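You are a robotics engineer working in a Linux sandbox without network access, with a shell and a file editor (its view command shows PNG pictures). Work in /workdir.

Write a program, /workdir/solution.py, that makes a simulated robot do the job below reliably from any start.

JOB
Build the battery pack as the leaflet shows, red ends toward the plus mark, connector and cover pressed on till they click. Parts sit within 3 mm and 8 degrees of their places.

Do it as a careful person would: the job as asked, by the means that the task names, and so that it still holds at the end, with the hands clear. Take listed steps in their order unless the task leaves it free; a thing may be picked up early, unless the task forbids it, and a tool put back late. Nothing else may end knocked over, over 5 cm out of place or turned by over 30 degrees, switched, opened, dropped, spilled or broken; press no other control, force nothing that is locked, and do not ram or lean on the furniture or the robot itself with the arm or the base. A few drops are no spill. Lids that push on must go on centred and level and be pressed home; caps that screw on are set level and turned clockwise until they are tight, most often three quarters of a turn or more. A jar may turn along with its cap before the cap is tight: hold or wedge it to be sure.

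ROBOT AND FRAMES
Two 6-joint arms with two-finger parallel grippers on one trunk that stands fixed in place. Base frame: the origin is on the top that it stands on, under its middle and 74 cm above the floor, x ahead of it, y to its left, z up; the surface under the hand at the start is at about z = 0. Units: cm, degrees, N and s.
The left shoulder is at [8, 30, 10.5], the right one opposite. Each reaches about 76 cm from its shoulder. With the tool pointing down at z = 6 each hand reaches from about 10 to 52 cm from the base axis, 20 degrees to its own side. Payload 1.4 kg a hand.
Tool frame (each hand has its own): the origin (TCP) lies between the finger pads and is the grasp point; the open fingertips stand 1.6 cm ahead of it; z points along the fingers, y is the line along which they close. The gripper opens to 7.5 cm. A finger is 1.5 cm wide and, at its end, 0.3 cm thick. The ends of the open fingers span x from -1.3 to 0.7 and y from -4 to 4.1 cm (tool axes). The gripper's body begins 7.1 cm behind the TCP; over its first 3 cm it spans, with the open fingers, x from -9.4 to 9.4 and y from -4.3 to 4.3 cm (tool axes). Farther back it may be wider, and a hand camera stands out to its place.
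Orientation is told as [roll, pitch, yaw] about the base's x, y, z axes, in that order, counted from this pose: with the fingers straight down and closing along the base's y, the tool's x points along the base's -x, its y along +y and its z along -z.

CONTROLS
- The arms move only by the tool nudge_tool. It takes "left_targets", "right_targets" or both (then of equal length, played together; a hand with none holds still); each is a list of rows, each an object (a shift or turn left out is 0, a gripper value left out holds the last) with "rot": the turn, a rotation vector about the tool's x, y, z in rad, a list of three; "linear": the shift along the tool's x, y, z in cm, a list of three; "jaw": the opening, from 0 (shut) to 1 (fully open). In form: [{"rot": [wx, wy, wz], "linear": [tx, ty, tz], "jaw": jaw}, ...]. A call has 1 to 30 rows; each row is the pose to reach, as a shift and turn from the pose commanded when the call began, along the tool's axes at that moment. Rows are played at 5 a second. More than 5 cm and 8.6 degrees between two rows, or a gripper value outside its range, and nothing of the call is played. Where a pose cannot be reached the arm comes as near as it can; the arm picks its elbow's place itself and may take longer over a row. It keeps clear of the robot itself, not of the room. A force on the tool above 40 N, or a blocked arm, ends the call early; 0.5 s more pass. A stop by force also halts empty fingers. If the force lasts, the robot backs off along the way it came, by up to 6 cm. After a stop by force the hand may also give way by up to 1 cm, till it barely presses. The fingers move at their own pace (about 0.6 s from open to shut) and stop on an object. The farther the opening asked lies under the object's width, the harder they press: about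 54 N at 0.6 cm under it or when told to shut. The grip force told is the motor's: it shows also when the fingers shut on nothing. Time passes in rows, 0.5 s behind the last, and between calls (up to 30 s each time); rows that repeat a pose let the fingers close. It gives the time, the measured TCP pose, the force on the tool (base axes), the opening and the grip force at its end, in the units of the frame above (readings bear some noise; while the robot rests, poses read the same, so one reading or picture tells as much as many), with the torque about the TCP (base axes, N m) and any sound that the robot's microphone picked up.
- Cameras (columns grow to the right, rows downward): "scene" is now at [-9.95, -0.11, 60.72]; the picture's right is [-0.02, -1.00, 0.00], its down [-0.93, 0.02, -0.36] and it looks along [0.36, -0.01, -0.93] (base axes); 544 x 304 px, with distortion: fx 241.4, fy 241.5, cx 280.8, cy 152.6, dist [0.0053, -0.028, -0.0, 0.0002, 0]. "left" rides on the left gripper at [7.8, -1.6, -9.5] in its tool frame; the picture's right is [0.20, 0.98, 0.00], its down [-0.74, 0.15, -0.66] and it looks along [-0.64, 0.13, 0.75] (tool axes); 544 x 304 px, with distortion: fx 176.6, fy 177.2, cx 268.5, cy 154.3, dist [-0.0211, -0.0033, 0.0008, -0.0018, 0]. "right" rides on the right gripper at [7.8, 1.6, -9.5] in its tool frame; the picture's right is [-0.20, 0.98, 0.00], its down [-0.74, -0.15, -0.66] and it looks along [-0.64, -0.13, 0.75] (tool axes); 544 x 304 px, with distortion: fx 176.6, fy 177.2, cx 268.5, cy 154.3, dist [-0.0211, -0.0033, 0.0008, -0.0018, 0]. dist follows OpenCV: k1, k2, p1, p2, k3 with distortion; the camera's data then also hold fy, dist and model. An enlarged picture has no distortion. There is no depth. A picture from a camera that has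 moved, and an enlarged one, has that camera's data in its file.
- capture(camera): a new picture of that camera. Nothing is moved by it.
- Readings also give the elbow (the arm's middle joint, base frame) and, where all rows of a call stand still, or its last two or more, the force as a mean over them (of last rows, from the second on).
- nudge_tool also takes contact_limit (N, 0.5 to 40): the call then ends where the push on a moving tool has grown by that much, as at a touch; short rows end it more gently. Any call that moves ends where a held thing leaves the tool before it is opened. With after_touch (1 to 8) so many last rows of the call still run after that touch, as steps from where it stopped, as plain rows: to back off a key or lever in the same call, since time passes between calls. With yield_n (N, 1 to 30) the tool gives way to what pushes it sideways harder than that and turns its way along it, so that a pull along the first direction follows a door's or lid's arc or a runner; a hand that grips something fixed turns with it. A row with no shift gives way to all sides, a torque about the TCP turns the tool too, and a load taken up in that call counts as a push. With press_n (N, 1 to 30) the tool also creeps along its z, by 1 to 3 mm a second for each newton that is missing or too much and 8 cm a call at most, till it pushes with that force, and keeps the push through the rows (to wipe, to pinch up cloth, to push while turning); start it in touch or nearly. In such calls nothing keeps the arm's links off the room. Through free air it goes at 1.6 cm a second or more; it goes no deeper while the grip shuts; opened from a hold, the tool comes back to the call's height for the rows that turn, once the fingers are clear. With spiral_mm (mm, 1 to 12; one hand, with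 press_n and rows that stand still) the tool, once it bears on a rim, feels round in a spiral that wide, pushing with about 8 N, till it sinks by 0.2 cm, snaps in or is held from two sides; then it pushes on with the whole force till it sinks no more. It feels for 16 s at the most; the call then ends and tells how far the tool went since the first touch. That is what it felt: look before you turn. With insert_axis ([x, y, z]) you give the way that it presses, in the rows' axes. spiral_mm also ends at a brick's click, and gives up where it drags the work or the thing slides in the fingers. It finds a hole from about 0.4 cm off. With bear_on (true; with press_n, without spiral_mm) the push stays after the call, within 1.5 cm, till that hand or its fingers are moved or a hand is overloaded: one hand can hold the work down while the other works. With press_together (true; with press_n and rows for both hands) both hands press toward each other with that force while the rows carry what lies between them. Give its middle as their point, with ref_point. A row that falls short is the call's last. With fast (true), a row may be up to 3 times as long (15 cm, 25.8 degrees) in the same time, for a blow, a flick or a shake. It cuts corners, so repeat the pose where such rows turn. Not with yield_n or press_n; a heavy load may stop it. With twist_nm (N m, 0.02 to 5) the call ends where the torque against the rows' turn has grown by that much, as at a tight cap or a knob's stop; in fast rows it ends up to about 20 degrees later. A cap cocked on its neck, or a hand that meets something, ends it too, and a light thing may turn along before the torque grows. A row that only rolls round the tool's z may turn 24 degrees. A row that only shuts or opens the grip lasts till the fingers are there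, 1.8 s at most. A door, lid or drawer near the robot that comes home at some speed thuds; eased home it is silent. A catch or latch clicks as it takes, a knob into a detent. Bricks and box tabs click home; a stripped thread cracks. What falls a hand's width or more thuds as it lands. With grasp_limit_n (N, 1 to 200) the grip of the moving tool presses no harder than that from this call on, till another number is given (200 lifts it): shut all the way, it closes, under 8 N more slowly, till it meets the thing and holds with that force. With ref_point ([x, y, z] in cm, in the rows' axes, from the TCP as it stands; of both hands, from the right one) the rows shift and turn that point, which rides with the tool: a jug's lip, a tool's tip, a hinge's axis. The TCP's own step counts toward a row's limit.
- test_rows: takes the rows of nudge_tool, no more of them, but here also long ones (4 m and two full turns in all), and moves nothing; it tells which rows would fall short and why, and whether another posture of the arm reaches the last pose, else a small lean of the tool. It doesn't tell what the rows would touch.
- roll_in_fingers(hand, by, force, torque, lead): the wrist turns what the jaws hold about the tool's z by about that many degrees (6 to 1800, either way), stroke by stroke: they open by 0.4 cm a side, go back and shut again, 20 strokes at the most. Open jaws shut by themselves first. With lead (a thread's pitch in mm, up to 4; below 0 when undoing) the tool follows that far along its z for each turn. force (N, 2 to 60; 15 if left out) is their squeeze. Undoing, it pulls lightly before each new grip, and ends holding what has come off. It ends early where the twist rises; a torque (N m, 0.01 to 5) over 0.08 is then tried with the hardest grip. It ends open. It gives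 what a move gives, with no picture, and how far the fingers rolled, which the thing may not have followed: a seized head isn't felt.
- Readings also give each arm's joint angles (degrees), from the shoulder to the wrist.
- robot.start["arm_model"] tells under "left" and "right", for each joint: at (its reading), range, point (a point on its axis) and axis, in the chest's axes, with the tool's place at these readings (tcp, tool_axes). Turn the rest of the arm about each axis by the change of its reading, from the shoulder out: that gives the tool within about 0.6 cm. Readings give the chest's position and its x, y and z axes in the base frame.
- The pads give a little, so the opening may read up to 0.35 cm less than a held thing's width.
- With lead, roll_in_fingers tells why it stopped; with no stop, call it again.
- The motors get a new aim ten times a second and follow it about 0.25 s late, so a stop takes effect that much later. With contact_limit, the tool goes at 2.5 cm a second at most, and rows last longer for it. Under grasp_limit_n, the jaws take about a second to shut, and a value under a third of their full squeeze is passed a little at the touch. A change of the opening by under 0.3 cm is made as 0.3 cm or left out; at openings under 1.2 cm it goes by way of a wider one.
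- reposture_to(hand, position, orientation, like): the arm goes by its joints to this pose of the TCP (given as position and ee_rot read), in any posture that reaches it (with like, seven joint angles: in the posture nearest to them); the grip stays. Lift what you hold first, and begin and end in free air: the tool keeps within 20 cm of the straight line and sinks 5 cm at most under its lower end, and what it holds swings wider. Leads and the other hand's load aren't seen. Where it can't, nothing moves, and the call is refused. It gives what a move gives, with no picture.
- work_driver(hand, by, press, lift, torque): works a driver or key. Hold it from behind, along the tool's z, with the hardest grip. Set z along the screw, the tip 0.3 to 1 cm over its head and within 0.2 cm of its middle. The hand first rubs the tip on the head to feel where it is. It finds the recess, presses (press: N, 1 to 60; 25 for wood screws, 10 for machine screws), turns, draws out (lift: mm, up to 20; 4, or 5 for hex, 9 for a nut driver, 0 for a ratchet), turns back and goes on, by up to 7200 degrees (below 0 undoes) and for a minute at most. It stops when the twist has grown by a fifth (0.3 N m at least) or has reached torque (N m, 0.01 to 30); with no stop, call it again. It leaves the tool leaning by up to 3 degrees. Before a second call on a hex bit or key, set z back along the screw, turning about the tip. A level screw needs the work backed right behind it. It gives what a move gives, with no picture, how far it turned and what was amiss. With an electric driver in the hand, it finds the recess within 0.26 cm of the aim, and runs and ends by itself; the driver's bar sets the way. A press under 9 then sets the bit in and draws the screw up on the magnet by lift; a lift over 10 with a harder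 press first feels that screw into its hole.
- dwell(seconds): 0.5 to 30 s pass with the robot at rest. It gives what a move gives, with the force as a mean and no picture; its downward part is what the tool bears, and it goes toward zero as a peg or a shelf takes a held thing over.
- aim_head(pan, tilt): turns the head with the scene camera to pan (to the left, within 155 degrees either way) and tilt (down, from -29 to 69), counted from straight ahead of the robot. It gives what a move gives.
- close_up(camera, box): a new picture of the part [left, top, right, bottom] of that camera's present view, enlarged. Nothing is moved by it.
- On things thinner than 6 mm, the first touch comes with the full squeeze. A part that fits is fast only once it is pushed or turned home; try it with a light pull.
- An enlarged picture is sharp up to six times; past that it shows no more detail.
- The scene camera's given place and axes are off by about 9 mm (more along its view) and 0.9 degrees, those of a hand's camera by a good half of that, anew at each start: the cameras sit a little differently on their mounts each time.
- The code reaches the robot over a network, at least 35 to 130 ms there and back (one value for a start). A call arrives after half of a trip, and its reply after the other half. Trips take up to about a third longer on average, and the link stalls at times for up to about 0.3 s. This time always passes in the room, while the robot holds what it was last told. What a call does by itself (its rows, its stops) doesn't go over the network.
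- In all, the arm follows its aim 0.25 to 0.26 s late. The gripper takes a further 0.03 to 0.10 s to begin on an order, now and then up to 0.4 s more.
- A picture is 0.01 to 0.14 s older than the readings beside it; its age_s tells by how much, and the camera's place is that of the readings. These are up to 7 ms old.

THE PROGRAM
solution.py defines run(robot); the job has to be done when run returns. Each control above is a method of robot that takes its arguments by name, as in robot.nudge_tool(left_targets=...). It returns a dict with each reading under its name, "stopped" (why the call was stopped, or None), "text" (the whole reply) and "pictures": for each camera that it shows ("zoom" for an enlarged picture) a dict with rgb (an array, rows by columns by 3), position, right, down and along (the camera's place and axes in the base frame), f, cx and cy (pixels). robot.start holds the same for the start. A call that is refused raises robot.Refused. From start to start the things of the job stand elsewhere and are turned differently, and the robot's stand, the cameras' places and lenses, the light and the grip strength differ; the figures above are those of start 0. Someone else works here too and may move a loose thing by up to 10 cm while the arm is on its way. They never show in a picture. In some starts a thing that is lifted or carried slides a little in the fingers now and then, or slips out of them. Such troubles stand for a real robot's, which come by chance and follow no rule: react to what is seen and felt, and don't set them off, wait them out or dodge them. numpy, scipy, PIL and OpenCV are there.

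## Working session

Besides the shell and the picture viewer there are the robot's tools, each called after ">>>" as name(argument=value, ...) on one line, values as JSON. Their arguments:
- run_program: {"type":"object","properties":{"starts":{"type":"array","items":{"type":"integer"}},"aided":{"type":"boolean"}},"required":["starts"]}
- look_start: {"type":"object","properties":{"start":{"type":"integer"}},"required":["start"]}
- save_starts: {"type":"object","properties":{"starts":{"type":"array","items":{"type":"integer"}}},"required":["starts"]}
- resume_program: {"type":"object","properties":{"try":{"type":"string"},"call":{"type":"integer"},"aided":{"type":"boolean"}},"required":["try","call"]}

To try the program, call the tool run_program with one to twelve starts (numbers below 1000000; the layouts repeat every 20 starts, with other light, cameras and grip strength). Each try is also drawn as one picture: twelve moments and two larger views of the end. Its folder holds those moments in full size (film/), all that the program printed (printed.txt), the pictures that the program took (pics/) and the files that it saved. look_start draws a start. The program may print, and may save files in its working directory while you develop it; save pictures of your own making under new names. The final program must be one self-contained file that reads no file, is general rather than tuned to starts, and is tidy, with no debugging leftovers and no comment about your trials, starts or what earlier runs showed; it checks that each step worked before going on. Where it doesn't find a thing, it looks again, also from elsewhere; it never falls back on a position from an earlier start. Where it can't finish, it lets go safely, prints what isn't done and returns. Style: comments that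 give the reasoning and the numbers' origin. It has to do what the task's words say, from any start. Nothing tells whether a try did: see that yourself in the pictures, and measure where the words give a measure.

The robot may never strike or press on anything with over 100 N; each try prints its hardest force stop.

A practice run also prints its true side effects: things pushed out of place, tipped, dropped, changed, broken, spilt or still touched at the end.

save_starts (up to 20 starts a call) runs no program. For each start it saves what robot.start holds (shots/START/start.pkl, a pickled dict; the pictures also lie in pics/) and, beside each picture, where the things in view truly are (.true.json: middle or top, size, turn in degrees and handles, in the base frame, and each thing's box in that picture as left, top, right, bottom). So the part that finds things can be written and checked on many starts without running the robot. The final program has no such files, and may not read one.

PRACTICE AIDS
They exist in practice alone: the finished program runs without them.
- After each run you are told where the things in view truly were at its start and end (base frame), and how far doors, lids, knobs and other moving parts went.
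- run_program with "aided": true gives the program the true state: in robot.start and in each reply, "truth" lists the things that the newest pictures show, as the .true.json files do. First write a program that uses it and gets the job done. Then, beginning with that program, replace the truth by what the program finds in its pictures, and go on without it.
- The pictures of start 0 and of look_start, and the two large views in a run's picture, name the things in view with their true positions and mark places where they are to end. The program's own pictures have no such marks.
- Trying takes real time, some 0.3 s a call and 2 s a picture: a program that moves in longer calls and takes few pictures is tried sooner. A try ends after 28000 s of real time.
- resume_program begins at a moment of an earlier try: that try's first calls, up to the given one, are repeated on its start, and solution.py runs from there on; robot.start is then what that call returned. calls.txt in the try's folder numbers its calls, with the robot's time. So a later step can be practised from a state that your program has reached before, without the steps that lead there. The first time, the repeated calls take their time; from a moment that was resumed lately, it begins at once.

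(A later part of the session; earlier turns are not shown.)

```bash
cd /workdir; sed -n 330,650p dev/src/40_job.py
```

```text
        shape = part.kind.shape
        # The fingers want 2 cm round it; the table counts as clear along its middle line.
        line = np.linspace(-.5, .5, 7)[:, None] * shape.size[0] * X
        spots = TABLE_GRID[::2, ::6][self.clearings[::2, ::6] > 2 + shape.size[1] / 2]
        poses = (frame(spots - shape.low[2] * Z)[:, None] @ turn(np.arange(0, 360, 45)[:, None] * Z)).reshape(-1, 4, 4)
        cells = np.round(carry(poses, line) - TABLE_GRID[0, 0]).astype(int)
        room = self.clearings[tuple(np.clip(cells[..., i], 0, n - 1) for i, n in enumerate(self.clearings.shape))]
        known = np.min([s.clearance(p, carry(poses, line), 5).min(1) for s, p in self.others(part)], 0)
        poses = poses[np.minimum(room.min(1), known) > 2 + shape.size[1] / 2]
        return poses[np.argsort(norm(poses[:, :2, 3], axis=1), kind="stable")][:240]

    def plan(self, seats):
        """The arm, the part, the grasp, the seat and the pose to go on with. Parts of a kind
        are shared out among their seats so that as many as can go straight in. Where none
        can, the seat is None and the pose a place on the table from which the part can."""
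        kind = seats[0].kind
        seats = [seat for seat in seats if seat.kind is kind]
        parts = [part for part in self.loose if part.kind is kind]

        def costs(poses, obstacles):        # by pose, arm and grasp
            return np.stack([self.efforts(arm, kind, kind.grasps, np.array(poses), obstacles)
                             for arm in self.rig.arms], 1)

        taking = np.vstack([costs([part.pose], self.others(part)) for part in parts]) + kind.costs
        taking += [[.3 * (arm is not self.busy)] for arm in self.rig.arms]
        seating = np.array([costs([seat.pose @ t for t in kind.turns], []) for seat in seats])
        seating[..., kind.endwise] = np.inf
        direct = taking[:, None, None] + seating
        least = np.minimum(direct.min((2, 3, 4)), 1e3)
        p, s = min(zip(*linear_sum_assignment(least)), key=lambda pair: least[pair])
        if least[p, s] > 10 and len(places := self.clear_places(parts[p])):
            resting = costs(places, self.others(parts[p]))
            onward = (resting + kind.costs + seating[s].min(0)).min((1, 2), keepdims=True)
            detour = taking[p] + resting + onward
            if detour.min() + 6 < least[p, s]:
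                place, a, g = np.unravel_index(detour.argmin(), detour.shape)
                return self.rig.arms[a], parts[p], kind.grasps[g], None, places[place]
        if least[p, s] == 1e3:
            raise Trouble(f"no grasp brings the {kind.name} to its seat")
        t, a, g = np.unravel_index(direct[p, s].argmin(), direct[p, s].shape)
        return self.rig.arms[a], parts[p], kind.grasps[g], seats[s], seats[s].pose @ kind.turns[t]

    # -- moving

    def swing(self, arm, end, gap=None):
        """Takes the arm to joint angles: straight, or drawn in to pass what stands tall."""
        start = arm.joints
        points = np.vstack(hand_points(arm.gap))
        if arm.load:
            points = np.vstack([points, carry(arm.grip, arm.load.kind.shape.box)])
        routes = []
        for share, via in ((0, 0), (.5, 0), (1, 0), (1, 1)):
            stops = np.array([start, start, end, end])
            stops[1:3, 1:5] += share * (DRAWN_IN[via] - stops[1:3, 1:5])
            joints = np.vstack([np.linspace(a, b, int(norm(b - a) / 5) + 2)[1:]
                                for a, b in zip(stops, stops[1:]) if norm(b - a) > 0] + [end])
            swept = carry(arm.hands_at(joints), points)
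            lowest = swept[..., 2].min(1)
            lift = np.maximum(min(SAFE, lowest[-1]) - lowest, 0)
            clear = min(shape.clearance(pose, swept + lift[:, None, None] * Z).min()
                        for shape, pose in self.tall)
            routes.append((min(clear, 2.5) - .1 * share, shifted(arm.linkage.forward(joints)[0], lift[:, None] * Z)))
        poses = max(routes, key=lambda route: route[0])[1]
        if not arm.play(list(poses), gap):
            raise Trouble("the arm was stopped on its way")

    def take_turn(self, arm):
        """One arm works at a time, while the other is parked."""
        if self.busy not in (None, arm):
            self.park()
        self.busy = arm

    def travel(self, arm, hand, gap=None):
        self.take_turn(arm)
        _, (end,), (room,) = arm.solve(hand[None])
        if room < 0:
            raise Trouble("a pose is out of reach")
        self.swing(arm, end, gap)

    def park(self):
        for arm in self.rig.arms:
            if norm(arm.joints - PARKED) > 10:
                self.swing(arm, PARKED)
        self.busy = None

    def rise(self, arm):
        """Lifts the hand and its load to the height for travelling."""
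        points = hand_points(arm.gap)[0]
        if arm.load:
            points = carry(arm.grip, arm.load.kind.shape.box)
        arm.shift(max(SAFE + .2 - carry(arm.hand, points)[:, 2].min(), 0) * Z, longest=(1.2, 8))

    def step_aside(self, arm, kind, hand):
        """Thin parts are looked at between the open fingers from 4 cm beside the hand's pose,
        where their faces show."""
        aside = frame(np.sign(arm.mount[1, 3]) * 4 * (kind is not COVER) * Y)
        stands = hand @ np.array([aside, inv(aside), HERE])
        points = carry(stands, np.vstack(hand_points(WIDE)))
        clear = np.min([shape.clearance(pose, points).min(1) for shape, pose in self.tall], 0)
        good = (arm.solve(stands)[2] > 1) & (clear > 1.5)
        self.travel(arm, stands[np.argmax(good | (0, 0, 1))], WIDE)

    def sound(self, arm, part):
        """Sets the fingertips lightly on the ground beside a part; tells how much higher than
        thought it is. The hand is never 0.9 cm off, so then it has met something else."""
        ground = carry(part.pose, part.kind.shape.box)[:, 2].min()

        def fingers():
            return carry(arm.hand, hand_points(arm.gap)[0]) - ground * Z

        landed = fingers() + (ground + .35 - fingers()[:, 2].min()) * Z
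        if min(shape.clearance(pose, landed).min() for shape, pose in self.others(part)) < .25:
            return 0
        arm.shift(-(fingers()[:, 2].min() + .7) * Z, longest=(.4, 8))
        arm.relax()
        over = fingers()[:, 2].min()
        note("   sound", round(over, 2))
        return over * (over < .9)

    def pick(self, arm, part, grasp):
        kind = part.kind
        self.step_aside(arm, kind, kind.raised(part.pose) @ grasp)
        view = arm.look(around(kind.shape, part.pose, 1), 2 if kind.shape.size[0] > 10 else 2.6)
        self.sight_part(arm, part, view)
        over = kind.shape.high[2] - carry(grasp, TIP * Z)[2] + .5
        self.travel(arm, kind.raised(part.pose) @ grasp, kind.opening(grasp))
        arm.trim(shifted(part.pose @ grasp, over * Z), .1)
        if kind is not COVER:
            sight = part.pose[:3, 3] - view.eye
            part.pose = shifted(part.pose, sight / sight[2] * self.sound(arm, part))
        arm.trim(part.pose @ grasp, .07)
        self.take_hold(arm, part)
        self.loose.remove(part)
        part.home = part.pose
        self.sight_load(arm, self.look_at_tips(arm), (.15, .04, .003, .03, .03, .3))
        self.rise(arm)

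    def take_hold(self, arm, part):
        kind = part.kind
        arm.set_gap(0)
        # The pads square the part up and centre it.
        grip = inv(arm.hand) @ part.pose
        square = Rotation.align_vectors([Y], [grip[:3, :3] @ np.round(grip[1, :3])])[0].as_matrix()
        grip = frame(grip[:3, 3] * (1, 0, 1), square @ grip[:3, :3])
        if not arm.grips(kind.span(inv(grip))):
            arm.set_gap(kind.opening(inv(grip)))
            raise Trouble(f"the fingers didn't close on the {kind.name}")
        arm.load, arm.grip = part, grip

    def line_up(self, arm, pose):
        """Brings the held part just over a pose. The readings are good for a short way only,
        so it is looked at till the last correction is a small one."""
        kind = arm.load.kind
        goal = kind.raised(pose, kind.entry + .45)
        for _ in range(4):
            view = self.look_at_tips(arm)
            self.sight_jig(arm, view)
            self.sight_load(arm, view, (.2, .002, .003, .02, .02, .02))
            miss = np.abs(carry(arm.hand @ arm.grip, kind.shape.box) - carry(goal, kind.shape.box)).max(0)
            note("   miss", miss)
            near = miss.max() < .5
            arm.trim(goal @ inv(arm.grip), .04 if near else .15)
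            if near:
                return

    def work_in(self, arm, pose):
        """Lowers the held part into its seat; true if it has gone in.

        The soft arm gives about 5 N for each centimetre that the command lies beyond what it
        touches. A part that bears on a wall jams when it is dragged, so it is lifted and
        set on again a little aside.
        """
        kind = arm.load.kind
        self.travel(arm, kind.raised(pose) @ inv(arm.grip))
        depth = min(kind.entry - carry(pose, kind.shape.box)[:, 2].min(), 1.8)
        away = -unit(np.cross(np.cross(Z, arm.hand[:3, 0]), Z))
        # Glare lengthens the part's near end, so it seems 0.06 cm nearer the camera than it
        # is. A plate's far wall has no lead-in, so plates keep 0.05 toward the near one.
        aim = shifted(pose, -.06 * away * (kind is not COVER) - .05 * X * (kind in PLATES.values()))
        for tap, (along, across) in enumerate(TAPS):
            self.line_up(arm, shifted(aim, along * away + across * np.cross(Z, away)))
            down = (arm.hand @ arm.grip)[2, 3] - pose[2, 3] + max(.9 - depth, 0)
            arm.shift(-down * Z, longest=(.25, 8))
            if kind is not CELL:        # a small circle helps it down the lead-ins
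                arm.play([shifted(arm.commanded, (.4 * np.cos(a) * (i < 8), .4 * np.sin(a) * (i < 8), -.06 * i))
                          for i, a in enumerate(np.arange(9) * np.pi / 4)])
            arm.relax()
            held = arm.hand @ arm.grip
            miss = between(pose, held)
            note("left", miss, along, across)
            if norm(miss[:2]) < .6 and miss[2] < kind.proud:
                return True
            # A wall's top is felt 0.1 cm too high. If it seems higher still, the part hangs
            # lower than thought, and so lies farther along the camera's line of sight.
            ray, lower = held[:3, 3] - (arm.hand @ arm.mount)[:3, 3], miss[2] - depth - .1
            if tap == 0 and lower > .12:
                arm.grip = inv(arm.hand) @ shifted(held, -ray / ray[2] * min(lower, .5))
            arm.shift(max(depth + .6 - between(pose, arm.hand @ arm.grip)[2], .5) * Z)
        return False

    def inspect(self, arm, part, hand):
        """Looks at a part just let go at its seat; true if it sits there."""
        self.rise(arm)
        self.step_aside(arm, part.kind, shifted(hand, 3 * Z))
        view = arm.look(around(part.kind.shape, part.pose, 0), 2.)
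        self.sight_jig(arm, view)
        fit = Fit(part.kind.shape, part.pose, [view], [arm.fingers, *self.others(part)],
                  (.051, .003, .3, .03, 2, .03), part.pose, (16, 6, 3))
        note("seated", part.kind.name, between(part.pose, fit.pose).round(2), round(fit.quality, 2))
        # Catches hold a part 0.1 to 0.2 cm high till it is pressed.
        return -.4 < fit.step[2] < (.36 if part.kind in (CELL, CONNECTOR, COVER) else .2) and fit.quality > .15

    def place(self, arm, seat, pose):
        part, kind = arm.load, arm.load.kind
        free = kind.width + (.35 if kind is CELL else .8)       # cells lie 0.4 cm apart
        for attempt in range(3):
            self.rig.latched = False
            if not self.work_in(arm, pose):
                break
            hand = arm.hand
            arm.set_gap(free)
            arm.load, part.pose = None, pose
            self.built.append(part)
            try:
                seated = self.inspect(arm, part, hand)
                if seated and kind in (CONNECTOR, COVER):
                    seated = self.press_home(arm, part, hand)
            finally:
                self.built.remove(part)
            if seated:
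                self.built.append(part)
                self.open.remove(seat)
                return
            self.travel(arm, shifted(hand, 3 * Z), free)
            arm.trim(hand, .07)
            part.pose = hand @ arm.grip
            self.take_hold(arm, part)
            self.rise(arm)
        raise Trouble(f"the {kind.name} doesn't go into its seat")

    def press_home(self, arm, part, hand):
        """Presses on the part's middle; true once its catch is heard. Through a grip the
        bending wrist would prise it up again, and on a single point it would tip; so the
        fingertips stand on it, a little apart."""
        top = carry(part.pose, part.kind.shape.high * Z)
        hand = shifted(hand, top - carry(hand, np.array([np.mean(TIP_X), 0, TIP])))
        self.travel(arm, shifted(hand, 2.5 * Z), .4 * part.kind.width)
        arm.trim(shifted(hand, .9 * Z), .07)
        for _ in range(16):
            # Catches take at 24 N at the most; the robot stops itself at 40 N.
            if self.rig.latched or arm.reading("wrist_force")[2] > 30:
                break
            drift = np.clip(between(hand, arm.hand)[:3], -.2, .2) * (1, 1, 0)
            arm.shift(-.7 * Z - drift, longest=(.25, 8))
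            note("   press", between(hand, arm.hand), arm.reading("wrist_force"))
        arm.relax()
        self.rise(arm)
        return self.rig.latched

    def set_down(self, arm, pose):
        """Stands the held part on the table and lets it go."""
        part = arm.load
        self.travel(arm, part.kind.raised(pose) @ inv(arm.grip))
        arm.trim(shifted(pose, .7 * Z) @ inv(arm.grip), .2)
        arm.shift(-1.6 * Z, longest=(.25, 8))
        arm.relax()
        arm.set_gap(part.kind.opening(inv(arm.grip)))
        part.pose, arm.load = pose, None
        self.loose.append(part)
        self.rise(arm)

    def free_hands(self):
        """Gets the hands up and empty, whatever has gone wrong."""
        for arm in self.rig.arms:
            if arm.load and not arm.grips(arm.load.kind.span(inv(arm.grip))):
                arm.load = None
            self.rise(arm)
            if arm.load:
                places = np.array([*self.clear_places(arm.load), arm.load.home])
                cost = self.efforts(arm, arm.load.kind, inv(arm.grip)[None], places, self.others())
                cost[-1] = 10
                self.set_down(arm, places[cost.argmin()])

    def advance(self):
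        """Brings one more part to its seat, or nearer to it."""
        seats = next(seats for step in STEPS if (seats := [seat for seat in step if seat in self.open]))
        if not any(part.kind is seats[0].kind for part in self.loose):
            self.comb(seats[0].kind)
        arm, part, grasp, seat, pose = self.plan(seats)
        try:
            self.pick(arm, part, grasp)
        except Trouble:
            self.failures.append((arm, part.pose @ grasp))
            raise
        if seat:
            self.place(arm, seat, pose)
        else:
            self.set_down(arm, pose)

    def build(self):
        troubles, fresh = 0, bool(self.loose)
        while self.open and troubles < 10:
            try:
                if not fresh:
                    self.free_hands()
                    self.survey()
                    fresh = True
                for arm in self.rig.arms:
                    if not arm.met_jig:
                        self.meet_jig(arm)
                self.advance()
            except Trouble as trouble:
                note("TROUBLE", trouble)
                print(trouble)
                troubles, fresh = troubles + 1, False
        self.free_hands()
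        self.park()


def run(robot):
    Job(robot).build()
```

```bash
cd /workdir; cat dev/src/20_vision.py dev/src/25_search.py; cat dev/hooks.py
```

```text
# ------------------------------------------------------------------- fitting to pictures

def camera_pose(picture):
    """The pose of a camera in the base frame, as the robot reads it."""
    axes = np.array([picture[k] for k in ("right", "down", "along")]).T
    return frame(picture["position"], Rotation.from_matrix(axes).as_matrix())


def chroma(colour):
    """Red-green and yellow-blue content, whatever the brightness."""
    r, g, b = np.moveaxis(colour, -1, 0)
    return np.stack([r - g, (r + g) / 2 - b], -1) / ((r + g + b)[..., None] / 3 + .08)


def contrast(step):
    """A colour step with its brightness counted down: shadows change that the most."""
    return step - .5 * step.mean(-1, keepdims=True)


def table_colour(picture):
    """The table fills most of any wide picture, so the commonest bright colour is its own."""
    pixels = picture["rgb"][::3, ::3].reshape(-1, 3).astype(float)
    pixels = pixels[pixels.sum(1) > np.percentile(pixels.sum(1), 40)]
    colour, tints = np.median(pixels, 0), chroma(pixels / 255)
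    for width in (.15, .08, .04, .04):
        colour = np.median(pixels[norm(tints - chroma(colour / 255), axis=1) < width], 0)
    return colour


def lens(picture):
    return np.array([[picture["f"], 0, picture["cx"]], [0, picture["f"], picture["cy"]], [0, 0, 1]])


def stitched(tiles):
    """Enlarged pictures joined into one. Each has its own exposure, so each is made as
    bright as those before it where they overlap."""
    f = max(tile["f"] for tile in tiles)
    corners = np.array([inv(lens(tile)) @ (u, v, 1) for tile in tiles
                        for u, v in ((0, 0), np.subtract(tile["rgb"].shape[1::-1], 1))])[:, :2] * f
    cx, cy = -corners.min(0)
    size = tuple(np.ptp(corners, axis=0).astype(int) + 1)
    joined = {"f": f, "cx": cx, "cy": cy, "rgb": np.zeros((*size[::-1], 3), np.float32)}
    for tile in tiles:
        warp, rgb = (lens(joined) @ inv(lens(tile)))[:2], tile["rgb"].astype(np.float32)
        inside = cv2.warpAffine(np.ones(rgb.shape[:2]), warp, size, flags=cv2.INTER_NEAREST) > 0
        new = cv2.warpAffine(rgb, warp, size, flags=cv2.INTER_CUBIC, borderMode=cv2.BORDER_REPLICATE)[inside]
        old = joined["rgb"][inside]
        fair = (np.maximum(new, old).max(1) < 250) & (np.minimum(new, old).max(1) > 10)
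        joined["rgb"][inside] = new * (old[fair].sum() + 1) / (new[fair].sum() + 1)
    return joined


class View:
    """One picture without distortion, its colours divided by the table's."""

    def __init__(self, picture, white, pose):
        self.f, self.centre = picture["f"], np.array([picture["cx"], picture["cy"]])
        self.image = (picture["rgb"] / white).astype(np.float32)
        self.size = np.array(self.image.shape[1::-1])
        self.pose = pose

    @property
    def eye(self):
        return self.pose[:3, 3]

    def rays(self, pixels):
        local = np.concatenate([(pixels - self.centre) / self.f, np.ones_like(pixels[..., :1])], -1)
        return unit(local) @ self.pose[:3, :3].T

    def project(self, points):
        local = carry(inv(self.pose), points)
        return self.f * local[..., :2] / np.maximum(local[..., 2:], 1e-3) + self.centre

    def shows(self, pixels, margin=2):
        return ((pixels > margin) & (pixels < self.size - 1 - margin)).all(-1)

    def sample(self, pixels, blur=.7):
        image = cv2.GaussianBlur(self.image, (0, 0), blur)
        pixels = pixels.astype(np.float32)
        return cv2.remap(image, pixels[..., 0], pixels[..., 1], cv2.INTER_LINEAR,
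                         borderMode=cv2.BORDER_REPLICATE)


def cast_all(things, eye, rays):
    """Distance and colour at which rays first meet any of the (shape, pose) pairs."""
    depth, colour = np.full(len(rays), np.inf), np.ones((len(rays), 3))
    for shape, pose in things:
        d, c, normal = shape.cast(pose, eye, rays)
        colour[d < depth] = lit(c, normal)[d < depth]
        depth = np.minimum(depth, d)
    return depth, colour


def outline(shape, pose, view, others, spacing):
    """Points on the edges that the view should show.

    Gives the points, the edge's normal in the picture, the colours expected before and
    behind the edge along that normal, and whether it is a crease between two seen faces.
    """
    eye = view.eye
    ends, normals = carry(pose, shape.edges[:, :2]), shape.edges[:, 2:] @ pose[:3, :3].T
    facing = np.einsum("eki,ei->ek", normals, unit(eye - ends.mean(1)))
    order = np.argsort(-facing, axis=1)
    normals = np.take_along_axis(normals, order[..., None], 1)
    crease = facing.min(1) > 0
    smooth = shape.edge_plain | (np.sum(normals[:, 0] * normals[:, 1], 1) > .9)
    wanted = (facing.max(1) > 0) & ~(crease & smooth)
    along = ends[:, 1] - ends[:, 0]
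    sight = ends.mean(1) - eye
    pixels = view.f * norm(np.cross(along, unit(sight)), axis=1) / norm(sight, axis=1)
    count = np.where(wanted & (pixels > 1.5), np.clip(np.round(pixels / spacing), 1, 200), 0)
    count = count.astype(int)
    e = np.repeat(np.arange(len(count)), count)
    share = (np.arange(len(e)) - np.repeat(np.cumsum(count) - count, count) + .5) / count[e]
    points = ends[e, 0] + along[e] * share[:, None]
    seen = view.shows(view.project(points))
    e, points = e[seen], points[seen]
    front, back, along, crease = normals[e, 0], normals[e, 1], unit(along[e]), crease[e]
    # 'out' leads across the line of sight, away from the face that is turned to the camera.
    out = unit(np.cross(points - eye, along))
    out *= np.sign(np.sum(out * (back - front * np.sum(front * back, 1)[:, None]), 1))[:, None]
    bulge = np.where(crease[:, None], unit(front + back), out)
    points = points + shape.edge_radius[e, None] * (bulge - front - back)
    distance = norm(points - eye, axis=1)
    rays = unit(points + out * (distance / view.f * .7)[:, None] - eye)
    depth, behind = cast_all(others, eye, rays)
    own_depth, *own = shape.cast(pose, eye, rays, skip=shape.owner[e])
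    behind = np.where((own_depth < depth)[:, None], lit(*own, rays, behind), behind)
    before = lit(shape.edge_colour[e], front, rays, behind)
    behind[crease] = lit(shape.edge_colour[e], back, rays, behind)[crease]
    seen = np.minimum(depth, own_depth) > distance * (1 - 3 / view.f) - .02
    seen &= norm(behind - before, axis=1) > .12 * norm(behind + before, axis=1) / 2
    tangent = unit(view.project(points + .01 * along) - view.project(points))
    normal = tangent[:, ::-1] * (1, -1)
    side = np.sum(normal * (view.project(points + .01 * out) - view.project(points)), 1)
    return [a[seen] for a in (points, normal * np.sign(side)[:, None], before, behind, crease)]


def edge_candidates(view, pixels, normal, before, behind, reach):
    """Places along each normal (in pixels) where the picture has the expected colour step,
    each with a score from 0 to 1."""
    step = max(1., reach / 14)
    offsets = step * np.arange(-np.ceil(reach / step) - 3, np.ceil(reach / step) + 3.5)
    line = pixels[:, None] + normal[:, None] * offsets[:, None]
    aside = normal[:, None, ::-1] * (1.5, -1.5)
    strips = view.sample(np.vstack([line - aside, line, line + aside]), .7 * step)
    profile = strips.reshape(3, *line.shape[:2], 3).mean(0)
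    rise = contrast(profile[:, 2:] - profile[:, :-2])
    strength = norm(rise, axis=2)
    low, mid, high = strength[:, 1:-3], strength[:, 2:-2], strength[:, 3:-1]
    place = offsets[3:-3] + step * .5 * (low - high) / np.minimum(low - 2 * mid + high, -1e-6)
    agree = np.einsum("nki,ni->nk", unit(rise[:, 2:-2]), unit(contrast(behind - before)))
    # Under 0.012 a step is grain; from 0.05 on (a tenth of the case's grey) it is sure.
    score = ((mid >= low) & (mid > high)) * np.clip((mid - .012) / .04, 0, 1)
    score *= np.clip(agree, 0, 1) ** 3 * view.shows(line[:, 3:-3], 1)
    for side, colour in ((profile[:, 1:-5], before), (profile[:, 5:-1], behind)):
        expected = chroma(colour)[:, None]
        score *= np.exp(-.5 * (norm(chroma(side) - expected, axis=2)
                               / (.25 + .3 * norm(expected, axis=2))) ** 2)
    best = np.argsort(-score, axis=1)[:, :6]
    return np.take_along_axis(place, best, 1), np.take_along_axis(score, best, 1)


class Fit:
    """The pose of a shape in some views, found from a guess that may be off by `spread`.

    spread holds three shifts and three turns, in and about the pivot pose. `quality` is the
    share of the expected edges that were found and `error` the spread that remains.
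    Blur and glare swell an outline, which would make a thin part seem much nearer; so that
    swelling is a seventh unknown.
    """

    def __init__(self, shape, guess, views, others, spread, pivot=None, reaches=(10, 4, 2.5)):
        self.pivot = frame(guess[:3, 3]) if pivot is None else pivot
        self.spread = np.append(spread, .02)
        self.step, self.pose = np.zeros(7), guess
        self.quality, self.count, self.error = 0., 0, self.spread
        for stage, reach in enumerate(reaches):
            found = [self.measure(shape, view, others, reach) for view in views]
            found = [f for f in found if f]
            if not found:
                self.quality = 0.
                return
            lever, place, score = (np.vstack(column) for column in zip(*found))
            self.solve(lever, place, score, reach, search=stage == 0 and reach > 5)
            self.pose = displaced(self.step[:6], self.pivot) @ guess

    def measure(self, shape, view, others, reach):
        """For each edge point: its pixels per unit of step, and its candidates."""
        points, normal, before, behind, crease = outline(shape, self.pose, view, others, 4 + reach / 5)
        if len(points) < 4:
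            return None
        pixels = view.project(points)
        pivot = self.pivot @ frame(self.step[:3])
        lever = [np.sum((view.project(carry(displaced(1e-3 * axis, pivot), points)) - pixels)
                        * normal, 1) * 1e3 for axis in np.eye(6)]
        lever.append(~crease * view.f / norm(points - view.eye, axis=1))
        pixels = pixels + normal * (lever[6] * self.step[6])[:, None]
        return np.array(lever).T, *edge_candidates(view, pixels, normal, before, behind, reach)

    def solve(self, lever, place, score, reach, search):
        """Pulls the edges to their candidates, ever more narrowly."""
        prior = np.diag(1 / self.spread ** 2)
        # Neighbouring points share their errors, so many of them count for little more.
        worth = min(1., 150 / len(lever))

        def pull(step, width):
            miss = place - (lever @ step)[:, None]
            weight = score * np.exp(-.5 * (miss / width) ** 2)
            return miss, weight, weight.sum(1)

        def merit(step, width):
            total = self.step + step
            return worth * np.log(.1 + pull(step, width)[2]).sum() - .5 * total @ prior @ total

        def settle(step, widths):
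            for width in widths:
                miss, weight, total = pull(step, width)
                trust = worth * total / (total + .1) / max(width / 2, .4) ** 2
                stiffness = lever.T @ (lever * trust[:, None]) + prior
                aim = (weight * miss).sum(1) / (total + 1e-9)
                step = step + np.linalg.solve(
                    stiffness, lever.T @ (trust * aim) - prior @ (self.step + step))
            return step, stiffness

        last = max(.7, reach / 8)
        starts = [(np.zeros(7), reach / 2)]
        if search:      # a likely wrong neighbour is ruled out by trying many starting poses
            trials = np.random.default_rng(0).normal(size=(400, 7)) * self.spread
            ranked = sorted(trials, key=lambda trial: -merit(trial, reach / 5))
            starts += [(trial, reach / 4) for trial in ranked[:8]]
        results = [settle(step, np.geomspace(width, last, 10)) for step, width in starts]
        step, stiffness = max(results, key=lambda result: merit(result[0], last))
        self.step = self.step + step
        self.count = len(lever)
        self.quality = np.mean(pull(step, max(last, 1.))[2] > .15)
        self.error = np.sqrt(np.diag(inv(stiffness)))



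# ------------------------------------------------------------------- searching pictures

def ramp(value, nought, one):
    return np.clip((value - nought) / (one - nought), 0, 1)


class Search:
    """Finds things in a view by their colours, wherever they rest on the supports."""

    def __init__(self, view, supports):
        self.view, self.supports, self.maps = view, supports, {}
        self.open = (view.image.max(2) > 0).astype(np.float32)
        image = cv2.GaussianBlur(view.image, (0, 0), .7)
        self.tint = chroma(image)
        # The light falls off in shadows and toward the picture's rim, so brightness is taken
        # from the table and the mats nearby. In blue they are alike and white stands out most.
        small = cv2.resize(image, None, fx=1 / 8, fy=1 / 8, interpolation=cv2.INTER_AREA)
        ground = np.min([norm(chroma(small) - chroma(np.array(c)), axis=2) for c in (TABLE, PINK)], 0)
        bare = ((ground < .06) & (small[..., 2] > .55)).astype(np.float32)
        sums = [cv2.GaussianBlur(a, (0, 0), view.f / 100) + 1e-3 for a in (bare * small[..., 2], bare)]
        self.bright = image[..., 2] / cv2.resize(sums[0] / sums[1], tuple(view.size))

    def hide(self, things):
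        """Leaves out the parts of the picture that known things cover."""
        for shape, pose in things:
            for solid in shape.bulk:
                pixels = self.view.project(carry(pose, solid.corners))
                if np.abs(pixels).max() < 1e4:      # all of it is in front of the camera
                    cv2.fillConvexPoly(self.open, cv2.convexHull(np.round(pixels).astype(np.int32)), 0)

    def likeness(self, colour):
        """From 0 to 1 for each pixel. Thin things mix with their ground, so half the
        colour's strength is enough where the hue is right."""
        if colour not in self.maps:
            wanted = chroma(np.array(colour, np.float32))
            if norm(wanted) > .2:
                share = self.tint @ wanted / (wanted @ wanted)
                aside = self.tint @ (wanted[::-1] * (1, -1)) / (wanted @ wanted)
                alike = ramp(share, .25, .55) * np.exp(-(aside / np.maximum(share, .25) / .35) ** 2)
            else:
                shade = (.62, .48) if colour[1] < .5 else (1.08, 1.18)
                alike = ramp(norm(self.tint - wanted, axis=2), .3, .15) * ramp(self.bright, *shade)
            self.maps[colour] = alike.astype(np.float32)
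        return self.maps[colour]

    def match(self, colour, points):
        """How like the colour the points look, and whether they can be seen at all."""
        pixels = self.view.project(points).astype(np.float32)
        return [cv2.remap(image, pixels, None, cv2.INTER_LINEAR)
                for image in (self.likeness(colour), self.open)]

    def score(self, shape, key, poses, thinning=1):
        """For each pose: the area that has its expected colour, less what fails to and
        what spills over the outline; and the same as a share of the whole."""
        points, normals, colours, area = shape.skin
        normals = normals[::thinning] @ poses[:, :3, :3].transpose(0, 2, 1)
        points, colours = carry(poses, points[::thinning]), colours[::thinning]
        facing = np.einsum("nki,ni->nk", normals, unit(self.view.eye - poses[:, :3, 3]))
        right = whole = 1e-6
        for colour in set(map(tuple, colours)) - {STEEL, DARK, OCHRE}:      # mirrors and fine lines
            own = (colours == colour).all(1)
            weight = np.maximum(facing[:, own], 0) * area * thinning
            if colour == WHITE:         # it shows grey but on upward faces
                weight *= normals[:, own, 2] > .7
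            alike, seen = self.match(colour, points[:, own])
            right = right + (weight * seen * alike).sum(1)
            whole = whole + (weight * (.3 + .7 * seen)).sum(1)
        # Of two points over each other beside the thing, one lies outside its outline.
        steps = [s for s in itertools.product(np.linspace(-1, 1, 5), repeat=2) if 1 in np.abs(s)]
        rings = [(shape.low + shape.high) / 2 + np.insert(steps, 2, level, 1) * (shape.size / 2 + (.45, .45, 0))
                 for level in (-1, 1)]
        spill = np.minimum(*[np.multiply(*self.match(key, carry(poses, ring))) for ring in rings])
        share = right / whole - .7 * spill.mean(1)
        return whole * (share - .35), share

    def climb(self, shape, key, pose):
        """The best pose near a rough one, by random steps that take after the best ones."""
        random, free = np.random.default_rng(0), np.eye(6)[[0, 1, 5]]
        length = shape.size[0]
        scatter = np.diag([.2 + length / 8, .2 + min(shape.size[1:]) / 8, 60 / length]) ** 2
        axes = frame(axes=np.c_[pose[:3, 0], np.cross(Z, pose[:3, 0]), Z])
        free[:, :3] = free[:, :3] @ axes[:3, :3].T
        for thinning in (3,) * 7 + (1,) * 3:
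            steps = random.multivariate_normal(np.zeros(3), scatter, 48)
            best = steps[np.argsort(-self.score(shape, key, moved(pose, steps @ free), thinning)[0])[:8]]
            pose, scatter = moved(pose, best.mean(0) @ free), .3 * scatter + .7 * best.T @ best / len(best)
        return *np.ravel(self.score(shape, key, pose[None])), pose

    def find(self, shape, key, region):
        """Upright poses and their shares, the best first. key is the colour that gives the
        thing away; region tells which places are worth a look."""
        random, eye = np.random.default_rng(0), self.view.eye
        pixels = random.permutation(np.argwhere(self.likeness(key) * self.open > .5))[:40000]
        rays = self.view.rays(pixels[:, ::-1].astype(float))
        rays = rays[rays[:, 2] < -.15]
        ground = eye + rays * cast_all(self.supports, eye, rays)[0][:, None]
        worth = region(ground)
        rays, ground = rays[worth], ground[worth]
        if not len(rays):
            return []
        # Each square centimetre that shows the colour gets the same number of guesses.
        _, square, count = np.unique(np.round(ground[:, :2]), axis=0, return_inverse=True,
                                     return_counts=True)
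        pick = random.choice(len(rays), int(np.clip(150 * len(count), 3000, 20000)),
                             p=1 / count[square.ravel()] / len(count))
        rays, ground = rays[pick], ground[pick]
        # A guess puts a point of the thing's top on a pixel's ray, at any turn.
        points, normals, colours, _ = shape.skin
        marks = points[(colours == key).all(1) & (normals[:, 2] > .5)]
        marks = marks[random.integers(len(marks), size=len(pick))]
        height = ground[:, 2] + marks[:, 2] - shape.low[2]
        poses = (frame(eye + rays * ((height - eye[2]) / rays[:, 2])[:, None])
                 @ turn(random.uniform(0, 360, (len(pick), 1)) * Z) @ frame(-marks))
        # It rests on what lies under its middle, which the ray may have passed over.
        under = np.max([np.where(s.clearance(p, poses[:, :3, 3] * (1, 1, 0)) < .01, 2 * p[2, 3], 0)
                        for s, p in self.supports], 0)
        poses = shifted(poses, rays * ((under - ground[:, 2]) / rays[:, 2])[:, None])
        merit = np.concatenate([self.score(shape, key, batch, 7)[1]
                                for batch in np.array_split(poses, len(poses) // 3000 + 1)])
        enough, found, best = max(.15, merit.max() / 2), [], []
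        while merit.max() >= enough and len(found) < 24:
            pose = poses[merit.argmax()]
            same = norm(poses[:, :3, 3] - pose[:3, 3], axis=1) < shape.size[0] / 3
            merit[same & (poses[:, :3, 0] @ pose[:3, 0] > .7)] = -1
            found.append(self.climb(shape, key, pose))
        for _, share, pose in sorted(found, key=lambda f: -f[0]):
            if share > .3 and all(shape.clearance(other, carry(pose, points[::10])).mean() > .5
                                  for other, _ in best):
                best.append((pose, share))
        return sorted(best, key=lambda b: -b[1])

    def patches(self, mask, height, bridged):
        """Outlines of the large areas in a mask, as they would lie at a height."""
        mask = (mask * self.open).astype(np.uint8)
        bridged = int(bridged * self.view.f / norm(self.view.eye))
        for operation, size in ((cv2.MORPH_OPEN, 5), (cv2.MORPH_CLOSE, bridged)):
            mask = cv2.morphologyEx(mask, operation, np.ones((size, size)))
        for contour in cv2.findContours(mask, cv2.RETR_EXTERNAL, cv2.CHAIN_APPROX_NONE)[0]:
            rays = self.view.rays(contour[:, 0].astype(float))
            yield (self.view.eye + rays * (height - self.view.eye[2]) / rays[:, 2:])[:, :2]

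    def clearings(self, points):
        """How far each point of a 1 cm grid on the table lies from all that isn't bare table."""
        bare = (norm(self.tint, axis=2) < .07) & (self.bright > .75) & (self.bright < 1.12)
        bare = cv2.erode(cv2.medianBlur((bare * self.open).astype(np.uint8), 3), np.ones((7, 7)))
        seen = cv2.remap(bare, self.view.project(points).astype(np.float32), None, cv2.INTER_NEAREST)
        return cv2.distanceTransform(np.pad(seen, 1), cv2.DIST_L2, 5)[1:-1, 1:-1]

    def pads(self):
        """The pink mats that parts lie on, as boxes half a centimetre high."""
        for points in self.patches(self.likeness(PINK) > .6, .4, 3):
            middle, size, yaw = cv2.minAreaRect(points.astype(np.float32))
            if min(size) > 2 and max(size) > 8:
                yield Shape([centred((*size, .5), PINK)]), frame((*middle, .25)) @ turn(yaw * Z)

    def leaflets(self):
        """Keep-out wedges for the white boards that stand behind the work. They are 26 cm
        high and lean back by 30 degrees or more; their white begins 0.7 cm off the foot."""
        paper = (np.abs(self.tint[..., 0]) < .1) & (self.tint[..., 1] < -.04) & (self.bright > .85)
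        for points in self.patches(paper, 0, 1):
            foot = np.percentile(points[:, 0], 2) - .7
            if foot > JIG.high[0] and np.ptp(points[:, 0]) > 20:
                sides = points[points[:, 0] < foot + 12, 1]
                yield Shape([Solid([(x, y, z) for y in (sides.min() - 6, sides.max() + 6)
                                    for x, z in ((foot, 0), (foot + 12, 26), (foot + 30, 26), (foot + 30, 0))],
                                   WHITE)]), HERE


# ======== dev hooks
import pickle, sys, time, traceback
np.set_printoptions(precision=2, suppress=True, linewidth=200)
_LOG=open('notes.txt','w'); _FITS=[]; _N=[0]; _T0=time.time(); _CALLS=[]
def note(*a): print('[%d]'%_N[0],*a,file=_LOG,flush=True)
def _name(shape):
    for k in (BOARD,CELL,CONNECTOR,COVER,*PLATES.values()):
        if k.shape is shape: return k.name
    return 'jig' if shape is JIG else 'fingers'
def _tag(shape): return _name(shape) if _name(shape)!='fingers' else shape.solids
_call=Rig.call
def _c(self,name,**k):
    r=_call(self,name,**k); _N[0]+=1
    _CALLS.append((name,k,{**{a:b for a,b in r.items() if a!='pictures'},'est':[(a.load.kind.name,a.hand,a.grip) for a in getattr(self,'arms',[]) if a.load],'base':self.base[:3,3]}))
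    if name not in('close_up','test_rows'):
        odd=[l for l in r['text'].split('\n') if not re.match(r'(clock|left_|right_|chest|head pan|(left|right) joints allow)',l)]
        if odd: note('   !',name,' | '.join(odd)[:420])
    return r
Rig.call=_c
_init=Fit.__init__; _VIEWS={}
def _i(self,shape,guess,views,others,spread,*a,**k):
    _init(self,shape,guess,views,others,spread,*a,**k)
    v=views[0]
    if not hasattr(v,'n'):
        v.n=_N[0]; cv2.imwrite('v%03d.png'%v.n,np.clip(v.image[...,::-1]*160,0,255).astype(np.uint8))
    _FITS.append(dict(n=v.n,f=v.f,c=v.centre,view=v.pose.copy(),shape=_tag(shape),guess=guess,pose=self.pose,spread=spread,a=a,k=k,q=self.quality,
        others=[(_tag(s),p) for s,p in others],by=sys._getframe(1).f_code.co_name))
    if self.spread[0]!=.05 and _FITS[-1]['by'] not in('<genexpr>','fit_loose'): note('   fit%d %s %s q%.2f n%d'%(len(_FITS)-1,_FITS[-1]['by'],_name(shape),self.quality,self.count),self.step)
Fit.__init__=_i
def _wrap(cls,name,after=None):
    f=getattr(cls,name)
    def g(self,*a,**k):
        if not after: note(name,*[getattr(x,'side',None) or x.kind.name for x in a if isinstance(x,(Arm,Part))],'t=%d'%(time.time()-_T0))
        r=f(self,*a,**k)
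        if after: after(self,r,*a)
        return r
    setattr(cls,name,g)
for _n in('meet_jig','pick','place','comb','set_down'): _wrap(Job,_n)
_wrap(Job,'survey',lambda s,r,*a:note('survey base',s.rig.base[:3,3],len(s.pads),len(s.leaflets),[(p.kind.name,*p.pose[:2,3].round(1).tolist()) for p in s.loose]))
_wrap(Job,'plan',lambda s,r,*a:note('plan',r[0].side,r[1].kind.name,r[1].pose[:3,3],'grasp',r[2][:3,3],r[2][:3,2],'seat' if r[3] else 'detour seat',r[4][:3,3]))
_wrap(Arm,'set_gap',lambda s,r,g,*a:note('   gap',round(g,2),'->',s.gap,s.reading('grasp_force')))
_KINDS={k.name:k for k in (BOARD,CELL,CONNECTOR,COVER,*PLATES.values())}; _SEATS=[s for st in STEPS for s in st]; _STATES={}; _RESUME=None
_ARM=('met_jig','commanded','mount','stiffness','evidence','last_joints','last_rest')
_plan=Job.plan
def _p(self,*a,**k):
    if not any(a.load for a in self.rig.arms):
        import copy
        _STATES[_N[0]]=copy.deepcopy(dict(arms=[{k:getattr(a,k) for k in _ARM} for a in self.rig.arms],base=self.rig.base,readings={k:v for k,v in self.rig.readings.items() if k!='pictures'},
          loose=[(p.kind.name,p.pose) for p in self.loose],built=[(p.kind.name,p.pose) for p in self.built],open=[_SEATS.index(s) for s in self.open],
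          pads=[(s.solids[0].corners,p) for s,p in self.pads],leaflets=[(s.solids[0].corners,p) for s,p in self.leaflets],busy=self.busy and self.busy.side,head_mount=self.head_mount,clearings=self.clearings))
    return _plan(self,*a,**k)
Job.plan=_p
_jinit=Job.__init__
def _ji(self,robot):
    if not _RESUME:
        _STATES['start']=robot.start;return _jinit(self,robot)
    S=pickle.load(open('/workdir/runs/%s/states.pkl'%_RESUME[0],'rb'));s=S[_RESUME[1]];_STATES['start']=S['start'];_N[0]=_RESUME[1];_CALLS.extend([('x',{},{})]*_N[0])
    class R:
        start=S['start']
        def __getattr__(_,n): return getattr(robot,n)
    _jinit(self,R());r=self.rig;r.readings.update(s['readings']);r.base=s['base']
    for a,d in zip(r.arms,s['arms']): a.__dict__.update({'met_jig':True,**d})
    self.loose,self.built=([Part(_KINDS[n],p) for n,p in s[k]] for k in('loose','built'));self.open=[_SEATS[i] for i in s['open']]
    self.pads=[(Shape([Solid(c,PINK)]),p) for c,p in s['pads']];self.leaflets=[(Shape([Solid(c,WHITE)]),p) for c,p in s['leaflets']]
    self.head_mount=s['head_mount'];self.clearings=s.get('clearings');self.busy={a.side:a for a in r.arms}.get(s['busy'])
Job.__init__=_ji
_run=run
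def run(robot):
    try: _run(robot)
    except Exception as e:
        note(traceback.format_exc()); print(repr(e))
    finally:
        note('end t=%d'%(time.time()-_T0)); pickle.dump(_CALLS,open('calls.pkl','wb')); pickle.dump(_STATES,open('states.pkl','wb')); pickle.dump([{**d,'shape':d['shape'] if isinstance(d['shape'],str) else [(s.corners,s.colour,s.radius) for s in d['shape']],'others':[(s if isinstance(s,str) else [(x.corners,x.colour,x.radius) for x in s],p) for s,p in d['others']]} for d in _FITS],open('fits.pkl','wb'))
```

```bash
cd /workdir; cat dev/tr.py; cat dev/calls.py; cat dev/lib.py | head -80; ls runs | tail -14
```

```text
"per-part table of an aided run: estimate against truth. tr.py run [start] [all]"
import sys,pickle,glob,re,numpy as np
np.set_printoptions(precision=2,suppress=True,linewidth=200,floatmode='fixed',sign=' ')
CASE={0:(28.6,0),1:(38.6,0),2:(38.6,5),3:(38.6,0),4:(38.6,0),5:(38.6,5),6:(38.6,5),7:(38.6,-10),8:(38.6,-10),9:(38.6,0),10:(33.6,-5),11:(33.6,0),12:(33.6,0),13:(38.6,5),14:(33.6,-5),15:(38.6,0),16:(38.6,0),17:(38.6,0),18:(38.6,10),19:(33.6,-5)}
def f(v): return ' '.join('%+.1f'%x for x in v)
def mine(r): return [t for t in r.get('truth',[]) if re.search('^battery|contact plate|protection',t['name'])]
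def table(d,every):
    C=pickle.load(open(d+'/calls.pkl','rb'));c=CASE[int(d.split('start')[1])%20];J=np.array([c[0]-.35,c[1],0])
    L=open(d+'/notes.txt').read().split('\n');plans=[i for i,l in enumerate(L) if '] plan ' in l]+[len(L)]
    num=lambda l:int(re.match(r'\[(\d+)',l)[1])
    first={}
    for _,_,r in C[:16]:
        for t in mine(r): first[(t['name'],round(t['centre'][1]))]=t
    for a,b in zip(plans,plans[1:]):
        T='\n'.join(L[a:b]);n0=num(L[a]);n1=num(L[b]) if b<len(L) else len(C)
        m=re.search(r'plan (\w)\w+ ([a-z ]+) \[([^\]]*)\].*seat \[([^\]]*)',L[a]);name=m[2];seat=np.array(m[4].split(),float);src=np.array(m[3].split(),float)
        odd=[re.sub(r'.*(SLID|TROUBLE|heard:|stopped|Error)',r'\1',l)[:70] for l in L[a:b] if re.search('SLID|TROUBLE|heard: (?!snap)|stopped in row(?!.*it sank)|Error',l)]
        if '] pick' not in T:
            if odd: print(n0,odd)
            continue
        key=name.split()[0];errs=[];t0=None
        def near(r,p):
            c=[t for t in mine(r) if key in t['name'].split()[-1 if 'plate' not in name else 0]]
            return min(c,key=lambda t:np.linalg.norm(t['centre']-J-p)) if c else None
        for i in range(n0,n1):
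            n,k,r=C[i]
            if n=='close_up' and r.get('est'):
                P=r['est'][0][1]@r['est'][0][2];t=near(r,P[:3,3])
                if t: errs.append(np.r_[(t['centre']-J-P[:3,3])@P[:3,:3],(t['tilt']+45)%90-45])
            if n=='close_up' and t0 is None: t0=near(r,src)
        last=[r for n,k,r in C[n0:n1] if n=='close_up'];t=last and near(last[-1],seat)
        end=t['centre']-J-seat if t else np.full(3,9.);tilt=(t['tilt']+45)%90-45 if t else 0
        q=lambda w:re.findall(w+r' [a-z ]+ q(\d\.\d+)',T)
        left=re.findall(r'left \[ *\S+ +\S+ +(\S+)',T);snd=re.findall(r'sound (\S+)$',T,re.M);se=re.findall(r'seated [a-z ]+\[([^\]]*)',T)
        moved=t0 and np.linalg.norm((t0['centre']-J-src)[:2])
        bad=len(left)>2 or 'detour' in L[a] or abs(end).max()>.26 or abs(tilt)>5 or odd or (errs and abs(errs[-1][:3]).max()>.27) or (moved or 0)>1.2
        if bad or every: print('%3d %s %-7s mv%.1f q%s snd%s held[%s]>[%s] qj%s x%d left%s end[%s]t%d seen z%s %s'%(n0,m[1],name[:7],moved or 0,','.join(re.findall(r'sighted \[(?:np.float64\()?([\d.]+)',T)[:1]+re.findall(r'load q(\S+)',T)[:1]),','.join(snd),f(errs[0]) if errs else '',f(errs[-1]) if errs else '',min(q('anchor'),default=''),T.count(' miss '),','.join(left),f(end),tilt,se[0].split()[2] if se else '',odd or ''))
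for d in sorted(glob.glob('/workdir/runs/%s*'%sys.argv[1])):
    if len(sys.argv)>2 and sys.argv[2] not in('all',d.split('start')[1]): continue
    print('==',d.split('/')[-1],re.findall(r"end t=\d+",open(d+'/notes.txt').read()));table(d,'all' in sys.argv)
import sys,pickle,glob,numpy as np
np.set_printoptions(precision=2,suppress=True,linewidth=200)
C=pickle.load(open(sorted(glob.glob('/workdir/runs/%s*'%sys.argv[1]))[0]+'/calls.pkl','rb'))
for i in range(int(sys.argv[2]),int(sys.argv[3])+1):
    n,k,r=C[i-1]
    if n!='nudge_tool': continue
    h=[s for s in('left','right') if s+'_targets' in k][0];T=k[h+'_targets']
    print(i,len(T),np.array(T[-1]['linear']),np.degrees(T[-1]['rot']),'->',r[h+'_position'],r[h+'_ee_rot'],'F',r[h+'_wrist_force'],'g',r[h+'_finger_gap'],r[h+'_joint angles'] if len(sys.argv)>4 else '','STOP' if r['stopped'] else '')
import glob,os,sys,pickle,time,json
for _f in sorted(glob.glob('/workdir/dev/src/*.py')): exec(compile(open(_f).read(),_f,'exec'))
from PIL import Image
np.set_printoptions(precision=3,suppress=True,linewidth=170)
def load(run): return pickle.load(open(glob.glob(f'/workdir/runs/{run}*/log.pkl')[0],'rb'))
def bytag(log,tag,name='close_up'): return [list(e[2]['pictures'].values())[0] for e in log if e[0]==name and e[1]['tag']==tag]
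def draw(view,items,others=(),s=2,g=.65,sp=2.5):
    im=np.clip(view.image/max(1.,np.percentile(view.image,99.5)),0,1)**g
    im=cv2.resize((im*255).astype(np.uint8),None,fx=s,fy=s,interpolation=cv2.INTER_CUBIC)
    cols=[(255,255,0),(255,0,255),(0,255,0),(255,0,0)]
    for i,(sh,po) in enumerate(items):
        pts=outline(sh,po,view,[o for o in list(others)+list(items) if o[1] is not po],sp)[0]
        for u in np.round((view.project(pts)+.5)*s-.5).astype(int):
            if 0<=u[0]<im.shape[1] and 0<=u[1]<im.shape[0]: im[u[1],u[0]]=cols[i%4]
    return im
def sheet(ims,cols,out='/tmp/o.png'):
    h=max(i.shape[0] for i in ims);w=max(i.shape[1] for i in ims);rows=(len(ims)+cols-1)//cols
    W=np.zeros((h*rows,w*cols,3),np.uint8)
    for k,i in enumerate(ims): W[k//cols*h:k//cols*h+i.shape[0],k%cols*w:k%cols*w+i.shape[1]]=i
    Image.fromarray(W).save(out)
def tool(r,h='right'): return frame(r[h+'_position'],Rotation.from_euler('xyz',r[h+'_ee_rot'],degrees=True).as_matrix()@np.diag([-1,1,-1]))
def state_before(log,pic):
    "last readings before a picture"
    last={}
    for e in log:
        last={**last,**e[2]}
        if any(p is pic for p in e[2].get('pictures',{}).values()): return last
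def face(view,pose,o,a,b,ra,rb,s=60,grid=1.):
    A,B=np.meshgrid(np.arange(ra[0],ra[1],1/s),np.arange(rb[1],rb[0],-1/s))
    uv=view.project(carry(pose,np.array(o)+A[...,None]*a+B[...,None]*b))
    im=(np.clip(view.sample(uv,.3)/1.3,0,1)**.7*255).astype(np.uint8).copy()
    for g in np.arange(np.ceil(ra[0]/grid)*grid,ra[1],grid):
        u=int(round((g-ra[0])*s));im[::5,min(u,im.shape[1]-1)]=(255,0,255);cv2.putText(im,'%g'%round(g,2),(u+2,12),0,.4,(255,0,0),1)
    for g in np.arange(np.ceil(rb[0]/grid)*grid,rb[1],grid):
        u=int(round((rb[1]-g)*s));im[min(u,im.shape[0]-1),::5]=(255,0,255);cv2.putText(im,'%g'%round(g,2),(2,u-2),0,.4,(255,0,0),1)
    return im
CASE={0:(28.6,0),1:(38.6,0),2:(38.6,5),3:(38.6,0),4:(38.6,0),5:(38.6,5),6:(38.6,5),7:(38.6,-10),8:(38.6,-10),9:(38.6,0),10:(33.6,-5),11:(33.6,0),12:(33.6,0),13:(38.6,5),14:(33.6,-5),15:(38.6,0),16:(38.6,0),17:(38.6,0),18:(38.6,10),19:(33.6,-5)}
def survey(i):
    log=pickle.load(open('/workdir/runs/%s_start%d/log.pkl'%('011' if i<10 else '012',i),'rb'))
    whole=bytag(log,'full')[0];v=View(stitched(bytag(log,'tile'),whole),table_colour(whole),camera_pose(whole))
    return v,log
def show(im,g=.8,top=1.35): return (np.clip(im/top,0,1)**g*255).astype(np.uint8)
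_S={}
def sv(i):
    if not _S: _S.update(pickle.load(open('/workdir/dev/surveys.pkl','rb')))
    im,f,c,P,tr=_S[i];return View(dict(rgb=im.astype(np.float32),f=f,cx=c[0],cy=c[1]),1.,P),list({(t['name'],round(t['centre'][1])):t for t in tr}.values())
def note(*a): print(*a)
def rundir(r): return '/workdir/runs/'+r if os.path.isdir('/workdir/runs/'+r) else sorted(glob.glob('/workdir/runs/%s*'%r))[-1]
def getshape(s):
    if isinstance(s,str): return JIG if s=='jig' else [k for k in (BOARD,CELL,CONNECTOR,COVER,*PLATES.values()) if k.name==s][0].shape
    return Shape([Solid(c,col,radius=r,plain=True) for c,col,r in s])
def getfit(r,i):
    d=dict(pickle.load(open(rundir(r)+'/fits.pkl','rb'))[i])
    d['v']=View(dict(rgb=cv2.imread(rundir(r)+'/v%03d.png'%d['n'])[...,::-1].astype(np.float32),f=d['f'],cx=d['c'][0],cy=d['c'][1]),160.,d['view'])
    d['shape']=getshape(d['shape']);d['others']=[(getshape(s),p) for s,p in d['others']];return d
def overlay(r,i,size=(640,400),pad=25,whole=False):
    d=getfit(r,i);v=d['v'];u=v.project(carry(d['pose'],d['shape'].box))
    lo=np.clip(u.min(0)-pad,0,v.size-40);hi=np.clip(u.max(0)+pad,lo+40,v.size)
    if whole: lo,hi=np.zeros(2),v.size
    s=float(min(np.array(size)/(hi-lo)));s=min(s,4)
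    im=draw(v,[(d['shape'],d['pose'])],d['others'],s=s,sp=4/s)[int(lo[1]*s):int(hi[1]*s),int(lo[0]*s):int(hi[0]*s)].copy()
    cv2.putText(im,'%d q%.2f'%(i,d['q']),(2,12),0,.45,(255,0,0),1);return im
def plot(series,title,w=420,h=280,grid=None):
    im=np.full((h,w,3),255,np.uint8);lo=min(np.min(s) for s in series);hi=max(np.max(s) for s in series)+1e-6
    Yp=lambda v:(h-8-(np.asarray(v)-lo)/(hi-lo)*(h-26)).astype(int)
    if grid:
        for g in np.arange(np.ceil(lo/grid)*grid,hi,grid): im[Yp(g),::3]=170
    for s,c in zip(series,[(0,0,255),(255,0,0),(0,150,0)]):
        p=np.c_[np.linspace(4,w-4,len(s)).astype(int),Yp(s)];cv2.polylines(im,[p.astype(np.int32)],False,c,1,cv2.LINE_AA)
        for q in p: cv2.circle(im,tuple(q.tolist()),1,c,-1)
    cv2.putText(im,'%s %.2f..%.2f'%(title,lo,hi),(3,12),0,.45,(0,0,0),1);return im
035_start1
036_start1
037_start20
037_start24
037_start25
037_start27
037_start28
037_start29
037_start31
037_start33
037_start34
037_start37
037_start38
037_start39
```

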